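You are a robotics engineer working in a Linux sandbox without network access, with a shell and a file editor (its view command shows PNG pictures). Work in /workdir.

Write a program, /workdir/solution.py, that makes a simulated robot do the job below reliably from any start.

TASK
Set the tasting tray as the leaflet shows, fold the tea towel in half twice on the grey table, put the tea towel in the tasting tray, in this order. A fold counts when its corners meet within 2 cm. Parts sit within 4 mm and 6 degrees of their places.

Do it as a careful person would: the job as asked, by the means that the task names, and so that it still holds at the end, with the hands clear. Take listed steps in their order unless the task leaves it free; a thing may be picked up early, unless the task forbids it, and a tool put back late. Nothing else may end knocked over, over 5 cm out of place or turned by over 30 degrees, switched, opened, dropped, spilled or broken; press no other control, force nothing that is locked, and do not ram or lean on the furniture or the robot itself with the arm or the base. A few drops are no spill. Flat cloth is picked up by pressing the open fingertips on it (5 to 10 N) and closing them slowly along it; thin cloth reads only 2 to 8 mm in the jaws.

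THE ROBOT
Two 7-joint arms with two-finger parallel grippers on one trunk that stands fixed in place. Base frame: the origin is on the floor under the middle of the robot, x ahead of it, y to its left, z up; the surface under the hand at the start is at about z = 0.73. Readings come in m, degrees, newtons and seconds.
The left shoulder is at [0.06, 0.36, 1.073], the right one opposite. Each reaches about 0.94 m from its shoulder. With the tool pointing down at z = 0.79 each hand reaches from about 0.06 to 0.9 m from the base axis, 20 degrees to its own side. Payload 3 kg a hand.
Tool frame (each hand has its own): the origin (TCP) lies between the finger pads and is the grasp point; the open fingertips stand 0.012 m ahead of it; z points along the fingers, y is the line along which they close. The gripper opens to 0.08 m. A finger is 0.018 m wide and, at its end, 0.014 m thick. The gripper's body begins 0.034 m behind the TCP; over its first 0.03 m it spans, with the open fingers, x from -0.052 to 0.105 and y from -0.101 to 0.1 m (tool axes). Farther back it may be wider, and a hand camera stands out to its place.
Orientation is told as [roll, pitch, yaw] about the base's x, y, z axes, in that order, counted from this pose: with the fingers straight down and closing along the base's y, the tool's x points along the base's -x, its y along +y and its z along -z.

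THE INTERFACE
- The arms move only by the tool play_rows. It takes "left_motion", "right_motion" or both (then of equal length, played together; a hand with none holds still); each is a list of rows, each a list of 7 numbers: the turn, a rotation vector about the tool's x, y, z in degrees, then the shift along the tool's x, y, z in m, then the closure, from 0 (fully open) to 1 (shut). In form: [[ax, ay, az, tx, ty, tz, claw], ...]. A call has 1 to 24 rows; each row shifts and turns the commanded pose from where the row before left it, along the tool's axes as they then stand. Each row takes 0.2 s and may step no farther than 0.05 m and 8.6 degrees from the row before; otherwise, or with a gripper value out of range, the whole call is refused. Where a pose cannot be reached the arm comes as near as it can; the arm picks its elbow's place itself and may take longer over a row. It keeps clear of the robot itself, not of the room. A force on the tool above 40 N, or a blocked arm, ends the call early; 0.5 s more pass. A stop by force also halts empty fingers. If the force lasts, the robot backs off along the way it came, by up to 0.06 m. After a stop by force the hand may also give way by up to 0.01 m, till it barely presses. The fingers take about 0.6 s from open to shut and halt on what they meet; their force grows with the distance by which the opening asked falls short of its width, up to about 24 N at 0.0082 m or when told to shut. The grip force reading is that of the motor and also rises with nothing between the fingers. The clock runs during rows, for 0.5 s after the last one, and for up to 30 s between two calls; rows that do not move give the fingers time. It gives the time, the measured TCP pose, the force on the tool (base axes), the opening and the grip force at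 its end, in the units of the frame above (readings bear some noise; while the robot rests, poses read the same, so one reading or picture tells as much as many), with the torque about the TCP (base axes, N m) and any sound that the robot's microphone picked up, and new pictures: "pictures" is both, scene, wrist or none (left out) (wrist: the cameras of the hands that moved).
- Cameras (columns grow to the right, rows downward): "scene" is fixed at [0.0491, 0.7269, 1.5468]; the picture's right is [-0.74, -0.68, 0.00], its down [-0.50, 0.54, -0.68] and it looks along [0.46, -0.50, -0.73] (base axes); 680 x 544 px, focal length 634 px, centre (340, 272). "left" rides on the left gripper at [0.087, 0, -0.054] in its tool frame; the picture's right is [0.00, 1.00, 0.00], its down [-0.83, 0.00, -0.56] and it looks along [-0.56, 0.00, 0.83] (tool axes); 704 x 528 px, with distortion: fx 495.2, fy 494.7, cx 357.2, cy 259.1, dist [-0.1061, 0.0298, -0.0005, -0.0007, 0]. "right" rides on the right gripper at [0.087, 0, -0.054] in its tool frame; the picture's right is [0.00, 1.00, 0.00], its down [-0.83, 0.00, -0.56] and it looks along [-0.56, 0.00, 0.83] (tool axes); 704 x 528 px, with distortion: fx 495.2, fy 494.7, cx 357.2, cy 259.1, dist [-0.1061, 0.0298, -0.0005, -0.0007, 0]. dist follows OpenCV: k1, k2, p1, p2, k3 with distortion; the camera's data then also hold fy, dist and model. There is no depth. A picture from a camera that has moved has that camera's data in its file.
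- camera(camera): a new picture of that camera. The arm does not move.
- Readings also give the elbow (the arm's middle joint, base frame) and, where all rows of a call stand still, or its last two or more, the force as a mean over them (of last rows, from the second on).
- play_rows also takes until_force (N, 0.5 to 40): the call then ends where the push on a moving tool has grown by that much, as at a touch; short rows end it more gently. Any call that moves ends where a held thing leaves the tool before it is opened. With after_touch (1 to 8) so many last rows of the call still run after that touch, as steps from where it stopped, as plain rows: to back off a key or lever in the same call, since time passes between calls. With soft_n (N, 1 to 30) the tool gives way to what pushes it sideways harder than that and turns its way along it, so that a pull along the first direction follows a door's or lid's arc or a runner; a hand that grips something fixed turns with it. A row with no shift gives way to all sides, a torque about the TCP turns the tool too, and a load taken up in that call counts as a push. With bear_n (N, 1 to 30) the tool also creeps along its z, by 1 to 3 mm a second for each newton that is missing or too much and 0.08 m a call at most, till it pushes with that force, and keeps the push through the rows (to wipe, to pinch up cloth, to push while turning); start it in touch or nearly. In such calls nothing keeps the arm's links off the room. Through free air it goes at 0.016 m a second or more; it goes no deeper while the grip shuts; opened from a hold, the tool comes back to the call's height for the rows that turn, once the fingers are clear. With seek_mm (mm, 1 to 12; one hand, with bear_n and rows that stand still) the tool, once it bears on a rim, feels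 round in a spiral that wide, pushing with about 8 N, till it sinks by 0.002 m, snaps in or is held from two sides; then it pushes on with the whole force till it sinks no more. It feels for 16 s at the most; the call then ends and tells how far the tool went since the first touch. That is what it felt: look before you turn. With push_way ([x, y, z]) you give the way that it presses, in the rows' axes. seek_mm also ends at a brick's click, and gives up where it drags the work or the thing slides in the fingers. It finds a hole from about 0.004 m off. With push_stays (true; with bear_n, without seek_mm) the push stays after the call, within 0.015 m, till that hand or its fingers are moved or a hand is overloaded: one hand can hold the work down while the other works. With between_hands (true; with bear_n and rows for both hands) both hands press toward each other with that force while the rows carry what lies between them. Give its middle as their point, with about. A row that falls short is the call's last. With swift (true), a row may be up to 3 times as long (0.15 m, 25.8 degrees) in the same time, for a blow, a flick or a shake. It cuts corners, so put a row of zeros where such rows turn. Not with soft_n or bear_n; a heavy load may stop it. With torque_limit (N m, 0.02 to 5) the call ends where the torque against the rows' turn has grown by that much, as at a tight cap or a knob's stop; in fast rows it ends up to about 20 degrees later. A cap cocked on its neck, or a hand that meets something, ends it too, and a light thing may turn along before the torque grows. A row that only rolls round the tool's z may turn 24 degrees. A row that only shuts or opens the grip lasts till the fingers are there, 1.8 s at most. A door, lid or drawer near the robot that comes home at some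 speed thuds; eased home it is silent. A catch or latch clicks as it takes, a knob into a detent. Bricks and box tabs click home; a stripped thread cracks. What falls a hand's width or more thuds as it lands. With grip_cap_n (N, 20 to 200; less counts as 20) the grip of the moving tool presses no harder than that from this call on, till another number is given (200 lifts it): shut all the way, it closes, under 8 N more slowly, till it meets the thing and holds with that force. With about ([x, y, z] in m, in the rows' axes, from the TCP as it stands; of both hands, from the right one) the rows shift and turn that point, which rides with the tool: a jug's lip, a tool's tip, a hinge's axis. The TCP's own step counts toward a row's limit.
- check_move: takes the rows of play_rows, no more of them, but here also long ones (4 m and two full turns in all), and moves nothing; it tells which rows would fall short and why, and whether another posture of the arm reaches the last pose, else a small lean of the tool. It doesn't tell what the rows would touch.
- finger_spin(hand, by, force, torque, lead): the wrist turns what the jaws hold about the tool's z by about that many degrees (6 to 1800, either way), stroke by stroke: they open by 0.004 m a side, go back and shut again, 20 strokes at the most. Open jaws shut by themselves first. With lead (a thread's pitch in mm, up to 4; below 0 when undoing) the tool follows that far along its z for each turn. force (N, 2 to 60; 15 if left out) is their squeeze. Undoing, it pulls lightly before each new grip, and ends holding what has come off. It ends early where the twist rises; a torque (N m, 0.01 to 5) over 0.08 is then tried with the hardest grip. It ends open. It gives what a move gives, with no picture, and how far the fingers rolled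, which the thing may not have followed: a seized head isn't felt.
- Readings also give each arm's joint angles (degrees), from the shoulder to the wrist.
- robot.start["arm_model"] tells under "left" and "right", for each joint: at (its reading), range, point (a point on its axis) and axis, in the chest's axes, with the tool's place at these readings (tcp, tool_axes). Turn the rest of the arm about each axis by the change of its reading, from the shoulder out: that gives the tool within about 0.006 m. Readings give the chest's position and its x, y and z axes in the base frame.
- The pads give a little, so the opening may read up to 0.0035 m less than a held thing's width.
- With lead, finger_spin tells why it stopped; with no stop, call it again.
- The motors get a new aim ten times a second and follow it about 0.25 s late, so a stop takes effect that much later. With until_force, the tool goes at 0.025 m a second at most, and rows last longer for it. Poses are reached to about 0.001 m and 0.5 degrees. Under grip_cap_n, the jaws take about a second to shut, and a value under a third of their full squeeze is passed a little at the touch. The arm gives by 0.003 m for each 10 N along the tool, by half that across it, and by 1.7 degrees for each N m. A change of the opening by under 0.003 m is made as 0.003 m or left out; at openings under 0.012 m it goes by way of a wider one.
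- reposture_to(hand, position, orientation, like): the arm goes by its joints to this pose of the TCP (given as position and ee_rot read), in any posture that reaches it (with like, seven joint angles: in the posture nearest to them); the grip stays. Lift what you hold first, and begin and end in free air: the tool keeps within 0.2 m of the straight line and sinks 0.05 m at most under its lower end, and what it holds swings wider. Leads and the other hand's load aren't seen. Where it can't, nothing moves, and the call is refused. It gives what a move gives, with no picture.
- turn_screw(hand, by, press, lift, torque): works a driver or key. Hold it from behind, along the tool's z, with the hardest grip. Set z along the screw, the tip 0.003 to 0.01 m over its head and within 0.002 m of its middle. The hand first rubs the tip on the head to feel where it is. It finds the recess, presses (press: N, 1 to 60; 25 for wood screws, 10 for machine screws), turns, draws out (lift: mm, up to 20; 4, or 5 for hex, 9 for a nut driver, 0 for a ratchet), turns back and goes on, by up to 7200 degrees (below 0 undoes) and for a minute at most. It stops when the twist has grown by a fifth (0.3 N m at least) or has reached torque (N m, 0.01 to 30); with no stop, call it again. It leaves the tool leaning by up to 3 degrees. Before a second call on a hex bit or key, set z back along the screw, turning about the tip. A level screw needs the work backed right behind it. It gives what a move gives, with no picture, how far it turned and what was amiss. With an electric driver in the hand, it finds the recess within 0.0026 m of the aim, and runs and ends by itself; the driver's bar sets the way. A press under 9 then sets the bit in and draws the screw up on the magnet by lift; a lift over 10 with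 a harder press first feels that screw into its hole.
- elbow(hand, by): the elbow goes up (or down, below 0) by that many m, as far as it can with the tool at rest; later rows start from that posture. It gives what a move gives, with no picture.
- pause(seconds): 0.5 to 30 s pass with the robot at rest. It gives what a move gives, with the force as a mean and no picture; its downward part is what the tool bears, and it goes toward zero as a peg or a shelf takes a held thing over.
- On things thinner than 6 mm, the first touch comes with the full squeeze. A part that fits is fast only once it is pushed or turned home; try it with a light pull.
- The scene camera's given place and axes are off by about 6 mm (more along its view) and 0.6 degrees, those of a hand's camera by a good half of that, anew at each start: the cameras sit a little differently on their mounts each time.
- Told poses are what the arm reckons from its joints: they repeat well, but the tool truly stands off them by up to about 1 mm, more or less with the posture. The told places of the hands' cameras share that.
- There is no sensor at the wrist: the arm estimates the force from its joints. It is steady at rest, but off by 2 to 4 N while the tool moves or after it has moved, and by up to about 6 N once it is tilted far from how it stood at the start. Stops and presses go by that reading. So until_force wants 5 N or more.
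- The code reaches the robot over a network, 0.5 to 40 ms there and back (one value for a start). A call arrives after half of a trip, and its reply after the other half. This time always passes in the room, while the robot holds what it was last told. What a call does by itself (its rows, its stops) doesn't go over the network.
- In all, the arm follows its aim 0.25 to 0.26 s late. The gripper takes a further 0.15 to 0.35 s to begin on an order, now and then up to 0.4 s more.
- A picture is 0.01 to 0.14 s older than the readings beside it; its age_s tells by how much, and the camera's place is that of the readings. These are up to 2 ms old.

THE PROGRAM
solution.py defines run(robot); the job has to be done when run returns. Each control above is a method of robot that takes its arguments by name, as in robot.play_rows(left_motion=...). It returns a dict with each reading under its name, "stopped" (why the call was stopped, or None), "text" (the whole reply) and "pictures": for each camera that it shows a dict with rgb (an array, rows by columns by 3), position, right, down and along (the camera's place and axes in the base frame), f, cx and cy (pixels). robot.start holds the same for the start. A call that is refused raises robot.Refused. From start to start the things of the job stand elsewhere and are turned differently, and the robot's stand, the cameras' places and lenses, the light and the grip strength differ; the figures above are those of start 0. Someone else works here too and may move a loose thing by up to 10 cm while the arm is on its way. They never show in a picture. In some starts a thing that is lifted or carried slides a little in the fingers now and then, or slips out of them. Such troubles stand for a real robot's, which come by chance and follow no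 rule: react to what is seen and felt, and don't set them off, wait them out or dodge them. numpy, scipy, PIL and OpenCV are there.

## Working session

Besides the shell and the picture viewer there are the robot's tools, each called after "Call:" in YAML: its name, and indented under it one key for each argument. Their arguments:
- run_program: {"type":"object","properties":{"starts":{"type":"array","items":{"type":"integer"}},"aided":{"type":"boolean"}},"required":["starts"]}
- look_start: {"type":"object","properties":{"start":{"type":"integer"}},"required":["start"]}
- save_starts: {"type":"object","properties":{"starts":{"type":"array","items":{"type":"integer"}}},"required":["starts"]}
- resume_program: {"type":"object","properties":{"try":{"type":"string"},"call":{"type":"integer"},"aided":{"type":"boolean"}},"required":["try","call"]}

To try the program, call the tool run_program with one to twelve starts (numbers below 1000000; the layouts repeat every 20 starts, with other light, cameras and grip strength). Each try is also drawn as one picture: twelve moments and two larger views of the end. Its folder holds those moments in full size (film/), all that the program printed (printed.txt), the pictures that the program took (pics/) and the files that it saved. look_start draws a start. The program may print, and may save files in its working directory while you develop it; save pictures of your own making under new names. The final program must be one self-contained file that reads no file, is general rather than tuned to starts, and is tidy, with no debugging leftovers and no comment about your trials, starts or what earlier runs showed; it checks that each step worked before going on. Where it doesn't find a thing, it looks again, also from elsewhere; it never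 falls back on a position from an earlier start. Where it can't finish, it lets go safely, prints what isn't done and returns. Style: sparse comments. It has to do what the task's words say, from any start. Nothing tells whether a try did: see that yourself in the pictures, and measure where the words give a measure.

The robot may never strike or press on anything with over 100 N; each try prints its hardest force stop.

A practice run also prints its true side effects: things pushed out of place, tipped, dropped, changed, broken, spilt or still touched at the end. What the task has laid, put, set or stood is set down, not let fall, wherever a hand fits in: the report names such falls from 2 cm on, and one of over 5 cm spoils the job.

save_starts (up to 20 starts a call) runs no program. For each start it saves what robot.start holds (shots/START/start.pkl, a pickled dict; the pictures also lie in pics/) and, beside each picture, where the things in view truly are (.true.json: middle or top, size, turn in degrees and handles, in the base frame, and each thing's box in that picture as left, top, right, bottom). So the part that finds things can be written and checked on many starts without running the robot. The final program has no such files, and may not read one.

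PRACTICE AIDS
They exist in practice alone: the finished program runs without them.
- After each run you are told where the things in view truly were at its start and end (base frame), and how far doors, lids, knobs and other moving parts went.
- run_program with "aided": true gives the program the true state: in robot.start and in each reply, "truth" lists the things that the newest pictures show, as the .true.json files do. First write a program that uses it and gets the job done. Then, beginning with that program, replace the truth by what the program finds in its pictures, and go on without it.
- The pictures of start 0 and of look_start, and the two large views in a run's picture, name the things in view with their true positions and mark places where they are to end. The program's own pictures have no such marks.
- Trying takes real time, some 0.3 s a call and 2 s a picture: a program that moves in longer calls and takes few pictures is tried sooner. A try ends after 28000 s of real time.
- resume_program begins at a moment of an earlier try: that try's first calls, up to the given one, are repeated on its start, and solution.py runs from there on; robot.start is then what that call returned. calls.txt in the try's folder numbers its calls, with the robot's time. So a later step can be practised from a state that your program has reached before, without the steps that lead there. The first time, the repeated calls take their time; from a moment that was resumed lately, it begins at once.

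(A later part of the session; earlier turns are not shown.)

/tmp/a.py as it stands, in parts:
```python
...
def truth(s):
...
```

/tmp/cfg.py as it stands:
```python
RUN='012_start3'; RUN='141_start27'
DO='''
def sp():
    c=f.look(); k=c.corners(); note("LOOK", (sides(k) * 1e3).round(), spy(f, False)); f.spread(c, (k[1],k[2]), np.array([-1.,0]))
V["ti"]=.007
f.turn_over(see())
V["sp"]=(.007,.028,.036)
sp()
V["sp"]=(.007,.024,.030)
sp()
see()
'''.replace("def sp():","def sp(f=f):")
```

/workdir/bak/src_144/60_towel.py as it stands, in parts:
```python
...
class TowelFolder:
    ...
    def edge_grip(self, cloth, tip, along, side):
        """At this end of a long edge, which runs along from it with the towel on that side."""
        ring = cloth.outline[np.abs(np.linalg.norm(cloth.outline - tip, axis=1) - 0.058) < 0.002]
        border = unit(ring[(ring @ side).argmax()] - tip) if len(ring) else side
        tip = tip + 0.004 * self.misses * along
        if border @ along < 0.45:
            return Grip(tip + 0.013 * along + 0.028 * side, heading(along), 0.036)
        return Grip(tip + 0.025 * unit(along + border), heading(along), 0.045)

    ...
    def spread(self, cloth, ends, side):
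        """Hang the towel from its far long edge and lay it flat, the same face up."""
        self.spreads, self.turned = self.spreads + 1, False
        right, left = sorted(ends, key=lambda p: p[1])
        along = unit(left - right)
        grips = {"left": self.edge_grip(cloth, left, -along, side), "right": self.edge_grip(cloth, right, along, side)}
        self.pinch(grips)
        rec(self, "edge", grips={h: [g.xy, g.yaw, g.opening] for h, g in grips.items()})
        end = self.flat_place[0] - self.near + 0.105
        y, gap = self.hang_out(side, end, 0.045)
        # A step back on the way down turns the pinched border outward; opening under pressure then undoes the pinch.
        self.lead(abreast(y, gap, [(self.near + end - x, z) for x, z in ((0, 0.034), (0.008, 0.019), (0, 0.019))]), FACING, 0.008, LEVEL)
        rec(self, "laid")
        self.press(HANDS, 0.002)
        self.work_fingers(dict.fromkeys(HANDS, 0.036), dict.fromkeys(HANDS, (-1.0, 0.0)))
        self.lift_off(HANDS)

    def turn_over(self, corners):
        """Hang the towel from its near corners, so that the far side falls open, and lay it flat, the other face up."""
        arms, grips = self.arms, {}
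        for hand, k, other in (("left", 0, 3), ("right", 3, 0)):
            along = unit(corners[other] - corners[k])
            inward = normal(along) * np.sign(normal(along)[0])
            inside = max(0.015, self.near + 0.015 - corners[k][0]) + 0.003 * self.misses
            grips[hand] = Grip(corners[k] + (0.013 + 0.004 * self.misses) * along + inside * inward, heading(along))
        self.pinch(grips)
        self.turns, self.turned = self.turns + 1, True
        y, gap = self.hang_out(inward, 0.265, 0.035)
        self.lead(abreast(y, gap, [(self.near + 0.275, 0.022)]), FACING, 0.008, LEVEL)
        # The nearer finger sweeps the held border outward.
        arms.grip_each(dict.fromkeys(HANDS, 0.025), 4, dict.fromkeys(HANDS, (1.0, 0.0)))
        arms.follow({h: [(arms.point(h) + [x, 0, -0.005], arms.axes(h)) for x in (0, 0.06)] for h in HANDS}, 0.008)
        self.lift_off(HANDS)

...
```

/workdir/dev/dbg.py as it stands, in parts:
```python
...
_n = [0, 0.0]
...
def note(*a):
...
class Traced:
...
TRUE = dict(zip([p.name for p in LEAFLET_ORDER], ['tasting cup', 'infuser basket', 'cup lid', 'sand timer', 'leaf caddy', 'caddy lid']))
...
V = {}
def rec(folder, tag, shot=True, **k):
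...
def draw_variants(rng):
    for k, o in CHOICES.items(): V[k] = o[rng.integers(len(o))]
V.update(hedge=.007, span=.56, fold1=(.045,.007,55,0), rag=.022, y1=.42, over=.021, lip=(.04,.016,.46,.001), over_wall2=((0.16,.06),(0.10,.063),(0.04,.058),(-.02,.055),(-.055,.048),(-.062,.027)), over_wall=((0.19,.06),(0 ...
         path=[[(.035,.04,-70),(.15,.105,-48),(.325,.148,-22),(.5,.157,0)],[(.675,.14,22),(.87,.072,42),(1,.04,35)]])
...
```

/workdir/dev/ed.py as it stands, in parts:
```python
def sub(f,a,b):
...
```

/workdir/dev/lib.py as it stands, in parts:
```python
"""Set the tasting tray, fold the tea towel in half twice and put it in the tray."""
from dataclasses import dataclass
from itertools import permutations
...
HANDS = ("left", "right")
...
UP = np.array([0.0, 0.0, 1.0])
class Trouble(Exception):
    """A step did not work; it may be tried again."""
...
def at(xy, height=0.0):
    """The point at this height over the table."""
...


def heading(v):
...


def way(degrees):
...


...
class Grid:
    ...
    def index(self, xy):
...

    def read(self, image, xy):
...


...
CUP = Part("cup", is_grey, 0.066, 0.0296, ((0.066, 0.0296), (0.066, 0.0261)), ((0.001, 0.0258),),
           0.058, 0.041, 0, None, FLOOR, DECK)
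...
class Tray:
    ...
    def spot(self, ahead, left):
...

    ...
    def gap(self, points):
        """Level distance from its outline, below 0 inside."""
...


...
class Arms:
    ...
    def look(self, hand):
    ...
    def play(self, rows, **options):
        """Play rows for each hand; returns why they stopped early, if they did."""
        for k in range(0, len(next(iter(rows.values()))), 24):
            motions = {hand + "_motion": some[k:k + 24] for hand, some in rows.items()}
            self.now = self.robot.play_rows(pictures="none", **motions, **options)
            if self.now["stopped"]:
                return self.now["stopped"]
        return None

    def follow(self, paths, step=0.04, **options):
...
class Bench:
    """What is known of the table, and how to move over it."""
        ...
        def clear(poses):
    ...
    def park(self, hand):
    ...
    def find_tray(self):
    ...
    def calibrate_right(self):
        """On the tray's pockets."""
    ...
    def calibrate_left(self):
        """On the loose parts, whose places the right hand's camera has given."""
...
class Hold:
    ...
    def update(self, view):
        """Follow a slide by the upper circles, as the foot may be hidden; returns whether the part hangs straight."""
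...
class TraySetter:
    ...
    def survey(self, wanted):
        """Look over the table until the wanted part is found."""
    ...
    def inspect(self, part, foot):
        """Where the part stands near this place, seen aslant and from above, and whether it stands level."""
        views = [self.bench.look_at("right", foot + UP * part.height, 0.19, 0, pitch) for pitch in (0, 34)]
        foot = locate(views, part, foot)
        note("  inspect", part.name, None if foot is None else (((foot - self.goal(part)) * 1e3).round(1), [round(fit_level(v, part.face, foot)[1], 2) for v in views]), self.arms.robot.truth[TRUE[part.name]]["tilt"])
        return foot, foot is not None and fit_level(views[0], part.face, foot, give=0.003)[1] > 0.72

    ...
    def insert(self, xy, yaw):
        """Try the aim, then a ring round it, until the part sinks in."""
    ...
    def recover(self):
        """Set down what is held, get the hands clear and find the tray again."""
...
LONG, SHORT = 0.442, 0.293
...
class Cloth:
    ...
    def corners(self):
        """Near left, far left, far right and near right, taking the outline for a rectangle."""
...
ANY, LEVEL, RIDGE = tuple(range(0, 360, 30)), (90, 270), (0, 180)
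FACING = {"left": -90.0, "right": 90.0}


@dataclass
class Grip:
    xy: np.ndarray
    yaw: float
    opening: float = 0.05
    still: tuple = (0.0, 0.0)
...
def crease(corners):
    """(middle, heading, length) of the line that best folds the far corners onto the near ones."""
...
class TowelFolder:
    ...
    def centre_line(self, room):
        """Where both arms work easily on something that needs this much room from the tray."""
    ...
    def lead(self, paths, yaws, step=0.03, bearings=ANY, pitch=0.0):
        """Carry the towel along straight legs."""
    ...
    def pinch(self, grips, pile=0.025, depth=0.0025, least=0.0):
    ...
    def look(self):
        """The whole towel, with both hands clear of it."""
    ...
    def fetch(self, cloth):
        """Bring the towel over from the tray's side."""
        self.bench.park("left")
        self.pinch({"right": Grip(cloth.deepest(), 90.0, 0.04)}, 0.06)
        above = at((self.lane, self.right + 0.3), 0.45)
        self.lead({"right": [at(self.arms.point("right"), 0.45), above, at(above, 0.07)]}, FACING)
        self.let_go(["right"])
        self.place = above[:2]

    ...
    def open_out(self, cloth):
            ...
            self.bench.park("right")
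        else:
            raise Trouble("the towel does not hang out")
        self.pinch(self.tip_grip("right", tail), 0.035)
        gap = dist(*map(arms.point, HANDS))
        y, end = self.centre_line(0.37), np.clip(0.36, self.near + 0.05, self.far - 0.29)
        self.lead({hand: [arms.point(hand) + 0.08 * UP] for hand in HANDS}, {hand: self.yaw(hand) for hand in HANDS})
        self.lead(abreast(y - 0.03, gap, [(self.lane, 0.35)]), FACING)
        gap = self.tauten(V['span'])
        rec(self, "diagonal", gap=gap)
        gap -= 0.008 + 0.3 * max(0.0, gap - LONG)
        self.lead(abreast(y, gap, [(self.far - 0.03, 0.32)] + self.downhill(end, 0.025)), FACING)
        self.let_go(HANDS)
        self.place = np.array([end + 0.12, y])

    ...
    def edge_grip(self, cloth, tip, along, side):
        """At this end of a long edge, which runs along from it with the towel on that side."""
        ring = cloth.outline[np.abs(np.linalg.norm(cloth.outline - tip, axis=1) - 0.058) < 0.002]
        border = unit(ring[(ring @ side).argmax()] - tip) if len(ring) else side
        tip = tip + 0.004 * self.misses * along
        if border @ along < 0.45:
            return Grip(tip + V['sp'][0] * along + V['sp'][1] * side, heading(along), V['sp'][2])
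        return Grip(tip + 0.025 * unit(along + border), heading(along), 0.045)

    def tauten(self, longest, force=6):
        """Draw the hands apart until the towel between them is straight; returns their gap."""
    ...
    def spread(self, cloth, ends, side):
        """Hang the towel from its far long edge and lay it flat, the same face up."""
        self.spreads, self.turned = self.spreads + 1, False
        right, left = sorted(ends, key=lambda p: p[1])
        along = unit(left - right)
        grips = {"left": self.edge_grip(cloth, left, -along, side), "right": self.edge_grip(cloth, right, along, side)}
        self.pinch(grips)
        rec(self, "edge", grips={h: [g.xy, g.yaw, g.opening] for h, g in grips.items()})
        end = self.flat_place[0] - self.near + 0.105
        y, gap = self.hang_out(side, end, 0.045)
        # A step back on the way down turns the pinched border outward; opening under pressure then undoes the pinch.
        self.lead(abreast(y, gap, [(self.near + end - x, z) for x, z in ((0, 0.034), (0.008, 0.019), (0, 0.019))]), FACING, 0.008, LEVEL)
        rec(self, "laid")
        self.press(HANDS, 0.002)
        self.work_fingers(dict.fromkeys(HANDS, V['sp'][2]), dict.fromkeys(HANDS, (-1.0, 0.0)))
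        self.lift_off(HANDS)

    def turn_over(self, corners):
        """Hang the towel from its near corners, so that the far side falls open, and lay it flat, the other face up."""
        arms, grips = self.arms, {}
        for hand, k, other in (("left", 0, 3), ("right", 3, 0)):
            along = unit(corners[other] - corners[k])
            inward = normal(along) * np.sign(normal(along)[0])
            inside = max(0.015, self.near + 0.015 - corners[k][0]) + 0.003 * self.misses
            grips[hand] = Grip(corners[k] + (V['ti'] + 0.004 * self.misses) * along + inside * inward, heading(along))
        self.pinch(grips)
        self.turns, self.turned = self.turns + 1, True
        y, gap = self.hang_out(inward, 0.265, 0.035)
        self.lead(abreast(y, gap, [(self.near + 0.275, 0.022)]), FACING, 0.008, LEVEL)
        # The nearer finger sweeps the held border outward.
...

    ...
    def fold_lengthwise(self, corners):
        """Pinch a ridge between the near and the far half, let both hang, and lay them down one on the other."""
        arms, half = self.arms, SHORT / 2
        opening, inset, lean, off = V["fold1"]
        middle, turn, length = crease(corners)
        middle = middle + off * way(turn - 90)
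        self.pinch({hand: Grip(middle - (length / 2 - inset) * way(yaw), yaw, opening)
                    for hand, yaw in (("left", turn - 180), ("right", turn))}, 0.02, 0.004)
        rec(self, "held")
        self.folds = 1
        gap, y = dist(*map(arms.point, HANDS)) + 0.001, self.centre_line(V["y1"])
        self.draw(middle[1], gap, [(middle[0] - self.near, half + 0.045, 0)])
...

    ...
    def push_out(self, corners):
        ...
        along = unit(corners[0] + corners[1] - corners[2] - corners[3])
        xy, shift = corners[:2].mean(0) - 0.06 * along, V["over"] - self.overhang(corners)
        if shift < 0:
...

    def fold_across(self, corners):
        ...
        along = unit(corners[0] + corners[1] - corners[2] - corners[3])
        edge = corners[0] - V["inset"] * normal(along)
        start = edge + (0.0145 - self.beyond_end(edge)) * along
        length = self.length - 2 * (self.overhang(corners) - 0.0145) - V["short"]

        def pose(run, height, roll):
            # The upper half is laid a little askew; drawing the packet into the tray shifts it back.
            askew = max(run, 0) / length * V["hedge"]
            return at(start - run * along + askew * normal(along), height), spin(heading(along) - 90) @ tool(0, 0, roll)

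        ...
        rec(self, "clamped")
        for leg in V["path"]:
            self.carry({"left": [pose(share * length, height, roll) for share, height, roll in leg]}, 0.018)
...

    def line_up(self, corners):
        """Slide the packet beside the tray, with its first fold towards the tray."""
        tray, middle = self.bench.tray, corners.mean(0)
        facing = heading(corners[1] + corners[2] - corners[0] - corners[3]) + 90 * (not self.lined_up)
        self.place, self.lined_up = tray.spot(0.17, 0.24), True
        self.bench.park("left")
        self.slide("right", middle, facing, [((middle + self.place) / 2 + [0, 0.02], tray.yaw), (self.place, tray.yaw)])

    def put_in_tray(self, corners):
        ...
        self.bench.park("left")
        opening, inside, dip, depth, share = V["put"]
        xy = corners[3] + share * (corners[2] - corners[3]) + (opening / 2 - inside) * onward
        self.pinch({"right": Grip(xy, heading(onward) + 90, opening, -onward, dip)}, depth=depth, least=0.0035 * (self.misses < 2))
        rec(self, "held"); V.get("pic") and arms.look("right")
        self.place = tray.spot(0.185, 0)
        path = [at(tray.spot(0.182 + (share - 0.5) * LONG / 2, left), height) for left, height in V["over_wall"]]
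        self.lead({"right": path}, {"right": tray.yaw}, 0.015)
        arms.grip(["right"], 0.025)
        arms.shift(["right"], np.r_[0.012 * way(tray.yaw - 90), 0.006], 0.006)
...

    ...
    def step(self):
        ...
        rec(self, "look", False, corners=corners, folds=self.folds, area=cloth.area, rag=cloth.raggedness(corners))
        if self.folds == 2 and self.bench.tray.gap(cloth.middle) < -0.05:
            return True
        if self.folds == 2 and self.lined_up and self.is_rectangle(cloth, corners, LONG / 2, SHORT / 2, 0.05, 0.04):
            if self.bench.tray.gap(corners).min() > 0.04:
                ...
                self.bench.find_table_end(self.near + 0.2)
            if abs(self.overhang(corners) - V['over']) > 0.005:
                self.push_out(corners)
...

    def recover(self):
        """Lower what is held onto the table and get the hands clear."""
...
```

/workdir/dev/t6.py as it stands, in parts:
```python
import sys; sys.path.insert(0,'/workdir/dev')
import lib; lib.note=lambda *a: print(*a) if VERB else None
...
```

```bash
cd /workdir; cp -r src bak/src_146; python3 - <<'P'
import sys; sys.path.insert(0,'dev')
from ed import *
sub(W,"self.tauten(V['span'])","self.tauten(0.485)")
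sub(W,"Grip(tip + V['sp'][0] * along + V['sp'][1] * side, heading(along), V['sp'][2])","Grip(tip + 0.013 * along + 0.028 * side, heading(along), 0.036)")
sub(W,"dict.fromkeys(HANDS, V['sp'][2])","dict.fromkeys(HANDS, 0.036)")
sub(W,"(V['ti'] + 0.004 * self.misses)","(0.013 + 0.004 * self.misses)")
sub(W,'''        arms, half = self.arms, SHORT / 2
        opening, inset, lean, off = V["fold1"]
        middle, turn, length = crease(corners)
        middle = middle + off * way(turn - 90)
        self.pinch({hand: Grip(middle - (length / 2 - inset) * way(yaw), yaw, opening)
''','''        arms, half, lean = self.arms, SHORT / 2, 55
        middle, turn, length = crease(corners)
        self.pinch({hand: Grip(middle - (length / 2 - 0.007) * way(yaw), yaw, 0.045)
''')
sub(W,'self.centre_line(V["y1"])','self.centre_line(0.42)')
sub(W,'V["over"] - self','OVERHANG - self')
sub(W,"- V['over'])","- OVERHANG)")
sub(W,'V["inset"]','0.06')
sub(W,'V["short"]','0.01')
sub(W,'V["hedge"]','ASKEW')
sub(W,'for leg in V["path"]:','for leg in FLIP:')
sub(W,'''        opening, inside, dip, depth, share = V["put"]
        xy = corners[3] + share * (corners[2] - corners[3]) + (opening / 2 - inside) * onward
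        self.pinch({"right": Grip(xy, heading(onward) + 90, opening, -onward, dip)}, depth=depth, least=0.0035 * (self.misses < 2))
        rec(self, "held"); V.get("pic") and arms.look("right")
        self.place = tray.spot(0.185, 0)
        path = [at(tray.spot(0.182 + (share - 0.5) * LONG / 2, left), height) for left, height in V["over_wall"]]
        self.lead({"right": path}, {"right": tray.yaw}, 0.015)
''','''        xy = 0.46 * corners[2] + 0.54 * corners[3] - 0.029 * onward
        # A thinner bite than this holds the upper half only.
        self.pinch({"right": Grip(xy, heading(onward) + 90, 0.078, -onward, 1.5)}, depth=0.005, least=0.0035 * (self.misses < 2))
        rec(self, "held")
        self.place = tray.spot(0.185, 0)
        self.lead({"right": [at(tray.spot(0.173, left), height) for left, height in OVER_WALL]}, {"right": tray.yaw}, 0.015)
''')
sub(W,'''FACING = {"left": -90.0, "right": 90.0}
''','''FACING = {"left": -90.0, "right": 90.0}
OVERHANG = 0.021
ASKEW = 0.011
# The second fold's way as (share of the run, height, roll), and the packet's as (left of the tray's middle, height).
FLIP = (((0.035, 0.04, -70), (0.15, 0.105, -48), (0.325, 0.148, -22), (0.5, 0.157, 0)),
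        ((0.675, 0.14, 22), (0.87, 0.072, 42), (1, 0.04, 35)))
OVER_WALL = ((0.19, 0.06), (0.14, 0.063), (0.08, 0.058), (0.02, 0.052), (-0.015, 0.046), (-0.025, 0.026))
''')
sub(W,'''        if self.folds == 2 and self.bench.tray.gap(cloth.middle) < -0.05:
            return True
''','''        if self.folds == 2 and self.bench.tray.gap(cloth.outline).max() < 0.01 and cloth.area > 0.024:
            return True
''')
sub(W,'''        tray, middle = self.bench.tray, corners.mean(0)
        facing = heading(corners[1] + corners[2] - corners[0] - corners[3]) + 90 * (not self.lined_up)
        self.place, self.lined_up = tray.spot(0.17, 0.24), True
        self.bench.park("left")
''','''        self.bench.park("left")
        self.bench.find_tray()
        tray, middle = self.bench.tray, corners.mean(0)
        facing = heading(corners[1] + corners[2] - corners[0] - corners[3]) + 90 * (not self.lined_up)
        self.place, self.lined_up = tray.spot(0.17, 0.24), True
''')
sub(A,'''            self.now = self.robot.play_rows(pictures="none", **motions, **options)
''','''            try:
                self.now = self.robot.play_rows(pictures="none", **motions, **options)
            except self.robot.Refused as refusal:
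                raise Trouble(f"a move was refused ({refusal})") from refusal
''')
P
cat > src/70_main.py <<'P'


# ---------------------------------------------------------------- the job

def persist(step, recover, tries=3):
    for _ in range(tries - 1):
        try:
            return step()
        except Trouble as trouble:
            note("TROUBLE", trouble)
            recover()
    return step()


def get_bearings(bench, setter):
    bench.park("left")
    bench.calibrate_right()
    setter.survey(CUP)
    bench.calibrate_left()


def withdraw(bench, worker):
    """Set down what is held and get both hands clear."""
    for step in (worker.recover, lambda: bench.park("left"), lambda: bench.park("right")):
        with suppress(Trouble):
            step()


def run(robot):
    bench = Bench(robot)
    worker = setter = TraySetter(bench)
    undone = ["the tray is not set", "the towel is not folded and in the tray"]
    try:
        persist(lambda: get_bearings(bench, setter), setter.recover)
        persist(setter.run, setter.recover)
        undone.pop(0)
        note("TRAYDONE")
        worker = TowelFolder(bench)
        persist(worker.run, worker.recover, 2)
        worker, undone = setter, ["the tray is no longer set"]
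        bench.park("left")
        persist(setter.run, setter.recover)
        bench.park("right")
    except Exception as trouble:
        note("GAVE UP", repr(trouble))
        withdraw(bench, worker)
        print(f"Not done: {'; '.join(undone)} ({trouble}).")
P
sed -i 's/^from dataclasses import dataclass/from contextlib import suppress\nfrom dataclasses import dataclass/' src/00_head.py
grep -n "V\[" src/*.py; grep -n "truth" src/*.py
cat > dev/r3.py <<'P'
_run = run
_TF = TowelFolder
class TowelFolder(_TF):
    def __init__(self, bench):
        _pickle.dump((bench.tray.row, bench.tray.yaw, bench.near_edge, bench.leaflet, bench.arms.mount, _n[0]), open("state.pkl", "wb"))
        super().__init__(bench)
        rng = np.random.default_rng(int(abs(bench.tray.row[0]) * 1e7) % 100000); draw_variants(rng); note("LOOK variants", {k: V[k] for k in CHOICES})
        globals().update({k: V[k] for k in CHOICES}); self._t0 = _n[1]
    def step(self):
        if _n[1] - self._t0 > BUDGET + 100 * self.folds: raise KeyError("budget")
        return super().step()
def run(robot):
    _run(Traced(robot))
P
python3 - <<'P'
import re
s=open('/workdir/dev/dbg.py').read()
s=s[:s.index('V.update(hedge')]
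open('/workdir/dev/dbg.py','w').write(s)
import sys; sys.path.insert(0,'/workdir/dev')
from ed import *
sub(T,'self.arms.robot.truth[TRUE[part.name]]["tilt"]','self.arms.robot.truth.get(TRUE[part.name], {}).get("tilt")')
P
echo 'BUDGET=800; CHOICES={}' > /tmp/cfg.py; ./mk dev/dbg.py dev/r3.py /tmp/cfg.py; cat dev/ed.py; head -c 600 dev/lib.py; grep -n "def note" dev/*.py
```

```text
src/40_tray.py:140:        note("  inspect", part.name, None if foot is None else (((foot - self.goal(part)) * 1e3).round(1), [round(fit_level(v, part.face, foot)[1], 2) for v in views]), self.arms.robot.truth[TRUE[part.name]]["tilt"])
src/40_tray.py:351:                        note("TROUBLE", trouble, self.arms.robot.truth.get(TRUE[part.name]))
def sub(f,a,b):
    s=open(f).read(); assert s.count(a)>=1,(f,a); open(f,'w').write(s.replace(a,b,1))
def cut(f,a,b,new):
    s=open(f).read(); i=s.index(a); j=len(s) if b is None else s.index(b,i); open(f,'w').write(s[:i]+new+s[j:])
H='/workdir/src/00_head.py'; V='/workdir/src/10_view.py'; T='/workdir/src/40_tray.py'; A='/workdir/src/30_arms.py'; P='/workdir/src/20_parts.py'
C='/workdir/src/50_cloth.py'; W='/workdir/src/60_towel.py'
"""Set the tasting tray, fold the tea towel in half twice and put it in the tray."""
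from contextlib import suppress
from dataclasses import dataclass
from itertools import permutations

import cv2
import numpy as np
from scipy import ndimage
from scipy.optimize import least_squares
from scipy.spatial.transform import Rotation

TABLE = 0.73
HANDS = ("left", "right")
SHOULDER = {"left": np.array([0.06, 0.36, 1.073]), "right": np.array([0.06, -0.36, 1.073])}
PARK = {"left": np.array([0.42, 0.45, 1.1]), "right": np.array([0.42, -0.42, 1.1])}
OUTWARD = {"left": np.array([0.0, 1.0]), "right": np.ardev/dbg.py:9:def note(*a):
dev/lib.py:748:    def note_borders(self, view):
dev/lib.py:921:    def note_parts(self, views):
```

Call:
run_program:
  starts: [37,38,39,40,41,42]
  aided: true

```text
start 37: the program ran to its end; ended at 851 s after 553 calls; force stops 0; side effects: none; picture: runs/147_start37/film.png
truly, at the start (base frame, m): tasting cup middle [0.728, -0.27, 0.763], turned 113.0 degrees; infuser basket middle [0.469, -0.266, 0.757], turned -10.0 degrees; cup lid middle [0.725, -0.087, 0.743], turned -25.0 degrees; sand timer middle [0.573, -0.185, 0.772], turned -70.0 degrees; leaf caddy middle [0.747, -0.176, 0.753], turned 86.0 degrees; caddy lid middle [0.641, -0.157, 0.742], turned 106.0 degrees; tea towel middle [0.658, 0.12, 0.751], its own corners [[0.522, 0.078, 0.731], [0.619, 0.044, 0.731], [0.758, 0.236, 0.731], [0.691, 0.115, 0.773]], 19% lying open; grey table top [0.73, -0.135, 0.73], turned -90.0 degrees; tasting tray top [0.693, -0.465, 0.736], turned -90.0 degrees; tasting tray middle [0.645, -0.465, 0.744], turned -90.0 degrees
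truly, at the end (base frame, m): tasting cup middle [0.509, -0.399, 0.769], turned 105.0 degrees; infuser basket middle [0.509, -0.4, 0.787], turned -10.0 degrees; cup lid middle [0.51, -0.399, 0.821], turned 5.0 degrees; sand timer middle [0.507, -0.473, 0.778], turned -150.0 degrees; leaf caddy middle [0.509, -0.536, 0.759], turned 136.0 degrees; caddy lid middle [0.509, -0.535, 0.787], turned 174.0 degrees; tea towel middle [0.681, -0.446, 0.743], its own corners [[0.584, -0.371, 0.746], [0.586, -0.372, 0.749], [0.582, -0.367, 0.743], [0.587, -0.377, 0.741]], 25% lying open; grey table top [0.73, -0.135, 0.73], turned -90.0 degrees; tasting tray top [0.693, -0.465, 0.736], turned -90.0 degrees; tasting tray middle [0.645, -0.465, 0.744], turned -90.0 degrees

start 38: the program ran to its end; ended at 692 s after 613 calls; force stops 0; side effects: none; picture: runs/147_start38/film.png
truly, at the start (base frame, m): tasting cup middle [0.33, -0.134, 0.763], turned 66.0 degrees; infuser basket middle [0.576, -0.069, 0.757], turned 103.0 degrees; cup lid middle [0.521, 0.082, 0.743], turned -78.0 degrees; sand timer middle [0.626, -0.161, 0.772], turned 100.0 degrees; leaf caddy middle [0.465, -0.164, 0.753], turned -32.0 degrees; caddy lid middle [0.487, -0.064, 0.742], turned -159.0 degrees; tea towel middle [0.509, 0.208, 0.748], its own corners [[0.379, 0.25, 0.731], [0.438, 0.178, 0.731], [0.663, 0.185, 0.731], [0.559, 0.224, 0.744]], 22% lying open; grey table top [0.63, 0.015, 0.73], turned -90.0 degrees; tasting tray top [0.593, -0.315, 0.736], turned -90.0 degrees; tasting tray middle [0.545, -0.315, 0.744], turned -90.0 degrees; tasting tray leaflet middle [0.81, 0.043, 0.863], turned -91.0 degrees
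truly, at the end (base frame, m): tasting cup middle [0.407, -0.25, 0.769], turned 66.0 degrees; infuser basket middle [0.408, -0.249, 0.787], turned 113.0 degrees; cup lid middle [0.408, -0.25, 0.821], turned -78.0 degrees; sand timer middle [0.634, -0.181, 0.762], turned 32.0 degrees; leaf caddy middle [0.465, -0.164, 0.753], turned -32.0 degrees; caddy lid middle [0.487, -0.064, 0.742], turned -159.0 degrees; tea towel middle [0.509, 0.208, 0.748], its own corners [[0.379, 0.25, 0.731], [0.438, 0.178, 0.731], [0.663, 0.185, 0.731], [0.559, 0.224, 0.744]], 22% lying open; grey table top [0.63, 0.015, 0.73], turned -90.0 degrees; tasting tray top [0.593, -0.315, 0.736], turned -90.0 degrees; tasting tray middle [0.545, -0.315, 0.744], turned -90.0 degrees
Not done: the tray is not set; the towel is not folded and in the tray (the sand timer could not be set).

start 39: the program ran to its end; ended at 640 s after 431 calls; force stops 0; side effects: none; picture: runs/147_start39/film.png
truly, at the start (base frame, m): tasting cup middle [0.502, -0.134, 0.763], turned -77.0 degrees; infuser basket middle [0.629, -0.233, 0.757], turned -79.0 degrees; cup lid middle [0.725, -0.225, 0.743], turned -125.0 degrees; sand timer middle [0.458, -0.242, 0.772], turned 8.0 degrees; leaf caddy middle [0.656, -0.06, 0.753], turned 145.0 degrees; caddy lid middle [0.739, -0.088, 0.742], turned -88.0 degrees; tea towel middle [0.604, 0.173, 0.75], its own corners [[0.487, 0.112, 0.731], [0.584, 0.112, 0.731], [0.667, 0.309, 0.731], [0.682, 0.141, 0.735]], 20% lying open; grey table top [0.73, -0.085, 0.73], turned -90.0 degrees; tasting tray top [0.693, -0.415, 0.736], turned -90.0 degrees; tasting tray middle [0.645, -0.415, 0.744], turned -90.0 degrees
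truly, at the end (base frame, m): tasting cup middle [0.509, -0.349, 0.769], turned -82.0 degrees; infuser basket middle [0.508, -0.349, 0.787], turned -79.0 degrees; cup lid middle [0.508, -0.35, 0.821], turned -126.0 degrees; sand timer middle [0.508, -0.423, 0.778], turned -52.0 degrees; leaf caddy middle [0.508, -0.488, 0.759], turned 95.0 degrees; caddy lid middle [0.507, -0.488, 0.787], turned -19.0 degrees; tea towel middle [0.681, -0.413, 0.745], its own corners [[0.571, -0.34, 0.74], [0.588, -0.37, 0.744], [0.576, -0.347, 0.741], [0.58, -0.351, 0.752]], 24% lying open; grey table top [0.73, -0.085, 0.73], turned -90.0 degrees; tasting tray top [0.693, -0.415, 0.736], turned -90.0 degrees; tasting tray middle [0.645, -0.415, 0.744], turned -90.0 degrees

start 40: the program ran to its end; ended at 1164 s after 697 calls; force stops 2, the hardest at 40 N; side effects: none; picture: runs/147_start40/film.png
truly, at the start (base frame, m): tasting cup middle [0.674, 0.085, 0.763], turned 1.0 degrees; infuser basket middle [0.557, -0.083, 0.757], turned -113.0 degrees; cup lid middle [0.757, -0.098, 0.743], turned 113.0 degrees; sand timer middle [0.636, -0.038, 0.772], turned -11.0 degrees; leaf caddy middle [0.549, 0.002, 0.753], turned -152.0 degrees; caddy lid middle [0.564, 0.078, 0.742], turned -95.0 degrees; tea towel middle [0.613, 0.258, 0.751], its own corners [[0.491, 0.207, 0.733], [0.583, 0.197, 0.731], [0.695, 0.37, 0.733], [0.676, 0.229, 0.745]], 19% lying open; grey table top [0.73, 0.065, 0.73], turned -90.0 degrees; tasting tray top [0.693, -0.265, 0.736], turned -90.0 degrees; tasting tray middle [0.645, -0.265, 0.744], turned -90.0 degrees; tasting tray leaflet middle [0.913, 0.095, 0.863], turned -90.0 degrees
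truly, at the end (base frame, m): tasting cup middle [0.508, -0.199, 0.769], turned -9.0 degrees; infuser basket middle [0.508, -0.198, 0.787], turned -142.0 degrees; cup lid middle [0.508, -0.198, 0.821], turned 113.0 degrees; sand timer middle [0.508, -0.272, 0.778], turned 69.0 degrees; leaf caddy middle [0.508, -0.337, 0.759], turned 135.0 degrees; caddy lid middle [0.508, -0.337, 0.787], turned -28.0 degrees; tea towel middle [0.685, -0.254, 0.744], its own corners [[0.596, -0.184, 0.747], [0.596, -0.186, 0.745], [0.59, -0.187, 0.742], [0.594, -0.179, 0.737]], 23% lying open; grey table top [0.73, 0.065, 0.73], turned -90.0 degrees; tasting tray top [0.693, -0.265, 0.736], turned -90.0 degrees; tasting tray middle [0.645, -0.265, 0.744], turned -90.0 degrees

start 41: the program ran to its end; ended at 556 s after 378 calls; force stops 0; side effects: none; picture: runs/147_start41/film.png
truly, at the start (base frame, m): tasting cup middle [0.392, -0.214, 0.763], turned -91.0 degrees; infuser basket middle [0.524, -0.198, 0.757], turned 56.0 degrees; cup lid middle [0.631, -0.24, 0.743], turned -111.0 degrees; sand timer middle [0.67, -0.133, 0.772], turned 125.0 degrees; leaf caddy middle [0.41, -0.024, 0.753], turned 70.0 degrees; caddy lid middle [0.506, -0.108, 0.742], turned -112.0 degrees; tea towel middle [0.532, 0.078, 0.75], its own corners [[0.41, 0.096, 0.734], [0.502, 0.036, 0.731], [0.659, 0.137, 0.732], [0.636, 0.188, 0.731]], 25% lying open; grey table top [0.63, -0.085, 0.73], turned -90.0 degrees; tasting tray top [0.593, -0.415, 0.736], turned -90.0 degrees; tasting tray middle [0.545, -0.415, 0.744], turned -90.0 degrees; tasting tray leaflet middle [0.824, -0.085, 0.863], turned -90.0 degrees
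truly, at the end (base frame, m): tasting cup middle [0.408, -0.349, 0.769], turned -91.0 degrees; infuser basket middle [0.538, -0.274, 0.763], turned 40.0 degrees; cup lid middle [0.631, -0.24, 0.743], turned -111.0 degrees; sand timer middle [0.67, -0.133, 0.772], turned 125.0 degrees; leaf caddy middle [0.41, -0.024, 0.753], turned 70.0 degrees; caddy lid middle [0.506, -0.108, 0.742], turned -112.0 degrees; tea towel middle [0.532, 0.078, 0.75], its own corners [[0.41, 0.096, 0.734], [0.502, 0.036, 0.731], [0.659, 0.137, 0.732], [0.636, 0.188, 0.731]], 25% lying open; grey table top [0.63, -0.085, 0.73], turned -90.0 degrees; tasting tray top [0.593, -0.415, 0.736], turned -90.0 degrees; tasting tray middle [0.545, -0.415, 0.744], turned -90.0 degrees
Not done: the tray is not set; the towel is not folded and in the tray (the basket could not be set).

start 42: the program ran to its end; ended at 773 s after 488 calls; force stops 4, the hardest at 40 N; side effects: none; picture: runs/147_start42/film.png
truly, at the start (base frame, m): tasting cup middle [0.591, -0.124, 0.763], turned 106.0 degrees; infuser basket middle [0.585, -0.244, 0.757], turned -173.0 degrees; cup lid middle [0.668, -0.221, 0.743], turned -82.0 degrees; sand timer middle [0.457, -0.152, 0.772], turned -125.0 degrees; leaf caddy middle [0.452, -0.245, 0.753], turned 80.0 degrees; caddy lid middle [0.496, -0.057, 0.742], turned 42.0 degrees; tea towel middle [0.597, 0.173, 0.752], its own corners [[0.471, 0.181, 0.732], [0.557, 0.123, 0.731], [0.762, 0.204, 0.731], [0.654, 0.121, 0.766]], 19% lying open; grey table top [0.68, -0.085, 0.73], turned -90.0 degrees; tasting tray top [0.643, -0.415, 0.736], turned -90.0 degrees; tasting tray middle [0.595, -0.415, 0.744], turned -90.0 degrees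; tasting tray leaflet middle [0.867, -0.07, 0.863], turned -86.0 degrees
truly, at the end (base frame, m): tasting cup middle [0.458, -0.35, 0.769], turned 117.0 degrees; infuser basket middle [0.458, -0.349, 0.787], turned -133.0 degrees; cup lid middle [0.459, -0.35, 0.821], turned -82.0 degrees; sand timer middle [0.457, -0.423, 0.778], turned 155.0 degrees; leaf caddy middle [0.458, -0.487, 0.759], turned -10.0 degrees; caddy lid middle [0.457, -0.486, 0.787], turned 111.0 degrees; tea towel middle [0.633, -0.417, 0.746], its own corners [[0.523, -0.36, 0.741], [0.528, -0.352, 0.745], [0.529, -0.351, 0.746], [0.525, -0.356, 0.743]], 23% lying open; grey table top [0.68, -0.085, 0.73], turned -90.0 degrees; tasting tray top [0.643, -0.415, 0.736], turned -90.0 degrees; tasting tray middle [0.595, -0.415, 0.744], turned -90.0 degrees
```

```bash
cd /workdir; ./lg 147 "LOOK|TROUBLE|GAVE" | cut -c1-150
```

```text
== runs/147_start37
 240 #218 LOOK variants {}
 246 #221 LOOK 0 s0t0 0.0249 [301 104 262  42] [274 303] rag 39 T[[522,78,1],[619,44,1],[758,236,1],[691,115,43]] S284/284
 293 #249 TROUBLE the towel is not in the fingers
 302 #257 LOOK 0 s0t0 0.0478 [ 59 461  70 422] [435 456] rag 73 T[[741,396,0],[655,319,1],[686,-65,1],[690,80,1]] S464/464
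 445 #335 LOOK 0 s0t0 0.0621 [142 382 144 457] [448 434] rag 33 T[[503,277,1],[582,231,1],[515,-197,1],[564,-152,1]] S474/474
 470 #348 TROUBLE the towel is not in the fingers
 488 #360 LOOK 0 s1t0 0.0617 [138 382 150 456] [450 433] rag 37 T[[503,268,1],[584,229,1],[510,-198,1],[562,-154,1]] S466/466
 540 #390 LOOK 0 s2t0 0.0752 [119 373 289 399] [446 407] rag 36 T[[645,280,1],[717,244,1],[448,-84,1],[734,-140,1]] S429/429
 592 #420 LOOK 0 s3t0 0.1070 [206 423 287 440] [498 492] rag 16 T[[660,268,1],[495,287,2],[443,-156,1],[736,-150,1]] S499/499
 641 #445 LOOK 0 s3t1 0.1291 [290 440 288 441] [529 524] rag 7 T[[426,279,1],[713,275,12],[714,-168,12],[423,-166,4]] S532/532
 699 #475 LOOK 0 s4t1 0.1283 [291 442 289 442] [531 526] rag 7 T[[445,281,1],[735,272,7],[732,-169,3],[438,-165,4]] S534/534
 744 #498 LOOK 1 s4t1 0.0656 [146 443 147 446] [470 465] rag 7 T[[476,284,3],[474,283,2],[473,-166,1],[475,-159,10]] S450/450
 760 #508 LOOK 1 s4t1 0.0652 [145 441 143 444] [470 460] rag 7 T[[475,411,2],[473,409,0],[466,-39,1],[468,-33,9]] S450/450
 781 #519 LOOK 2 s4t1 0.0346 [152 226 156 223] [274 270] rag 9 T[[460,-39,5],[457,-35,8],[465,-39,1],[467,-34,3]] S11/10
 810 #532 LOOK 2 s4t1 0.0377 [235 157 250 159] [291 288] rag 9 T[[566,-150,5],[570,-146,9],[566,-156,1],[570,-157,3]] S13/11
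 845 #549 LOOK 2 s4t1 0.0330 [210 152 214 154] [257 267] rag 5 T[[584,-371,16],[586,-372,19],[582,-367,13],[587,-377,11]] S11/11
1
== runs/147_start38
26
== runs/147_start39
 238 #209 LOOK variants {}
 243 #212 LOOK 0 s0t0 0.0263 [ 91 266  46 301] [309 271] rag 45 T[[487,112,1],[584,112,1],[667,309,1],[682,141,5]] S267/267
 346 #268 LOOK 0 s0t0 0.0746 [254 205 258 495] [403 415] rag 50 T[[455,-182,12],[654,-20,1],[447,279,1],[673,160,1]] S461/461
 398 #298 LOOK 0 s1t0 0.1135 [234 410 291 443] [501 498] rag 18 T[[449,-161,13],[724,-139,1],[678,235,3],[490,278,6]] S478/478
 447 #323 LOOK 0 s1t1 0.1285 [294 431 287 446] [529 523] rag 10 T[[740,-161,5],[459,-167,11],[428,266,13],[715,267,10]] S529/529
 495 #353 LOOK 0 s2t1 0.1295 [292 441 291 444] [531 529] rag 10 T[[736,-170,1],[454,-155,11],[447,278,13],[735,271,4]] S533/533
 538 #376 LOOK 1 s2t1 0.0656 [146 447 145 447] [472 468] rag 7 T[[475,-119,3],[486,-103,13],[487,329,21],[476,326,3]] S449/448
 555 #386 LOOK 1 s2t1 0.0654 [146 447 145 446] [473 467] rag 7 T[[476,10,2],[487,26,13],[486,460,19],[476,456,2]] S450/450
 576 #397 LOOK 2 s2t1 0.0347 [156 227 165 216] [273 274] rag 7 T[[476,10,1],[488,25,10],[469,12,3],[462,20,16]] S27/26
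 605 #410 LOOK 2 s2t1 0.0367 [247 161 228 165] [279 296] rag 11 T[[565,-108,1],[580,-121,9],[568,-101,2],[575,-95,15]] S27/26
 635 #427 LOOK 2 s2t1 0.0304 [218 153 194 139] [255 249] rag 7 T[[571,-340,10],[588,-370,14],[576,-347,11],[580,-351,22]] S35/34
1
== runs/147_start40
 281 #227 LOOK variants {}
 286 #230 LOOK 0 s0t0 0.0247 [290  82 249  60] [256 299] rag 59 T[[491,207,3],[583,197,1],[695,370,3],[676,229,15]] S261/261
 432 #308 LOOK 0 s0t0 0.0595 [148 446 131 414] [452 451] rag 21 T[[580,444,1],[511,315,1],[573,-1,3],[548,6,2]] S445/445
 480 #338 LOOK 0 s1t0 0.0692 [150 453 291 339] [451 437] rag 74 T[[735,414,1],[519,267,1],[732,-30,1],[462,80,1]] S444/444
 593 #394 LOOK 0 s0t0 0.0492 [ 17 410 244 510] [412 516] rag 23 T[[466,-39,15],[640,116,5],[459,453,8],[454,232,1]] S492/492
 692 #450 LOOK 0 s0t0 0.0604 [233 237 223 472] [402 407] rag 56 T[[425,439,8],[631,375,15],[444,1,3],[604,129,5]] S438/438
 745 #480 LOOK 0 s1t0 0.0917 [186 401 267 386] [425 477] rag 28 T[[690,423,3],[587,385,1],[415,40,1],[654,5,15]] S472/472
 797 #505 LOOK 0 s1t1 0.1271 [274 419 291 444] [531 499] rag 16 T[[441,434,4],[706,407,12],[728,-10,8],[437,-9,1]] S529/529
 847 #535 LOOK 0 s2t1 0.1242 [261 445 293 443] [536 510] rag 6 T[[473,437,3],[732,414,8],[733,-26,1],[440,-4,1]] S531/531
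 901 #560 LOOK 0 s2t2 0.1273 [289 432 294 445] [519 534] rag 13 T[[734,402,12],[448,413,1],[427,-33,4],[716,-28,15]] S532/532
 950 #590 LOOK 0 s3t2 0.1263 [271 435 294 445] [525 520] rag 10 T[[733,397,4],[446,412,1],[438,-34,5],[730,-27,7]] S523/523
 986 #605 LOOK 0 s3t2 0.1288 [284 437 295 444] [531 522] rag 6 T[[728,403,1],[438,413,1],[438,-33,5],[729,-25,6]] S526/526
1019 #620 LOOK 0 s3t2 0.1289 [287 442 295 445] [531 530] rag 6 T[[733,411,1],[443,416,1],[437,-31,4],[729,-25,6]] S532/532
1060 #643 LOOK 1 s3t2 0.0654 [147 447 145 448] [468 473] rag 9 T[[472,482,8],[482,481,7],[476,35,11],[476,37,1]] S447/447
1076 #653 LOOK 1 s3t2 0.0653 [146 448 144 446] [468 472] rag 7 T[[470,610,1],[480,607,2],[470,162,11],[470,163,1]] S448/448
1102 #665 LOOK 2 s3t2 0.0344 [155 225 157 225] [275 273] rag 6 T[[457,168,8],[466,168,8],[470,161,6],[469,163,1]] S15/15
1129 #678 LOOK 2 s3t2 0.0346 [227 155 225 159] [276 274] rag 8 T[[572,53,7],[573,45,7],[565,41,6],[568,42,1]] S14/14
1158 #693 LOOK 2 s3t2 0.0301 [189 158 216 154] [255 256] rag 21 T[[596,-184,17],[596,-186,15],[590,-187,12],[594,-179,7]] S11/9
4
== runs/147_start41
26
== runs/147_start42
 220 #189 LOOK variants {}
 226 #192 LOOK 0 s0t0 0.0237 [287  89 246  62] [243 307] rag 56 T[[471,181,2],[557,123,1],[762,204,1],[654,121,36]] S292/292
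 341 #248 LOOK 0 s0t0 0.0724 [236 253 267 469] [419 434] rag 58 T[[417,-189,1],[596,-45,1],[365,273,14],[592,193,2]] S465/465
 392 #278 LOOK 0 s1t0 0.1178 [296 437 253 445] [520 518] rag 19 T[[652,-173,1],[443,-169,16],[393,253,8],[686,256,1]] S499/499
 441 #303 LOOK 0 s1t1 0.1280 [284 428 293 445] [526 521] rag 15 T[[376,-201,7],[651,-163,1],[652,251,1],[357,245,0]] S530/530
 461 #316 TROUBLE the towel is not in the fingers
 478 #328 LOOK 0 s2t1 0.1268 [283 429 278 445] [522 516] rag 14 T[[393,-206,7],[655,-165,1],[657,249,1],[360,239,2]] S526/526
 503 #342 LOOK 0 s2t1 0.1280 [290 434 293 443] [525 528] rag 14 T[[372,-206,6],[648,-175,1],[653,249,1],[360,238,2]] S535/535
 527 #356 LOOK 0 s2t1 0.1301 [294 446 292 442] [532 532] rag 15 T[[372,-205,6],[648,-183,1],[655,249,1],[360,238,2]] S535/535
 550 #370 LOOK 0 s2t1 0.1214 [294 428 289 438] [545 499] rag 19 T[[366,-202,7],[636,-203,1],[656,209,1],[364,239,1]] S519/519
 573 #384 LOOK 0 s2t1 0.1175 [295 445 288 422] [497 546] rag 20 T[[378,-257,9],[648,-216,1],[649,209,3],[364,164,2]] S539/539
 600 #398 LOOK 0 s2t1 0.1274 [295 442 297 446] [526 541] rag 16 T[[401,-239,8],[680,-197,1],[669,227,3],[377,206,2]] S538/538
 627 #412 LOOK 0 s2t1 0.1307 [297 446 298 446] [537 536] rag 16 T[[402,-207,9],[682,-172,1],[667,258,1],[374,240,2]] S535/535
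 672 #435 LOOK 1 s2t1 0.0664 [148 451 148 448] [473 473] rag 5 T[[427,-113,15],[432,-100,9],[423,333,3],[426,333,8]] S446/446
 688 #445 LOOK 1 s2t1 0.0656 [149 450 147 445] [470 472] rag 14 T[[426,11,15],[431,23,9],[422,454,-7],[425,456,2]] S445/445
 710 #456 LOOK 2 s2t1 0.0350 [153 228 161 224] [277 274] rag 8 T[[425,10,11],[433,24,5],[411,14,9],[414,13,9]] S24/24
 737 #469 LOOK 2 s2t1 0.0353 [226 154 229 161] [276 278] rag 6 T[[523,-119,10],[537,-126,5],[526,-104,8],[525,-108,8]] S25/25
 766 #484 LOOK 2 s2t1 0.0318 [223 152 188 139] [259 241] rag 14 T[[523,-360,11],[528,-352,15],[529,-351,16],[525,-356,13]] S12/11
0
```

```bash
cd /workdir; for r in 147_start38 147_start41 144_start28 125_start11 064_start17; do echo == $r; grep -n -m1 -B7 "slipped\|turned in" runs/$r/log.txt | cut -c1-420; done
```

```text
== 147_start38
== 147_start41
== 144_start28
== 125_start11
117- 334  314 #286   parts {'caddy lid': (0.92, [0.451, -0.015])}
118- 337  317 #288   parts {'caddy': (0.55, [0.309, -0.39])}
119- 341  321 #292   inspect caddy None 59
120- 341  321 #292  plan caddy 1.97 26 -30 -40
121- 347  328 #300   grip 0.0398 [-16.7  -0.6  36.3]
122- 349  331 #303    hold 0.05 0.34 19.7
123- 350  331 #303    swung 0.52 0.6 20.4
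124: 350  331 #303 TROUBLE the caddy has turned in the fingers {'name': 'leaf caddy', 'centre': [0.344, -0.421, 0.809], 'size': [0.039, 0.039, 0.046], 'yaw': -152.0, 'tilt': 61, 'foot_top_z': [0.777, 0.84]}
== 064_start17
```

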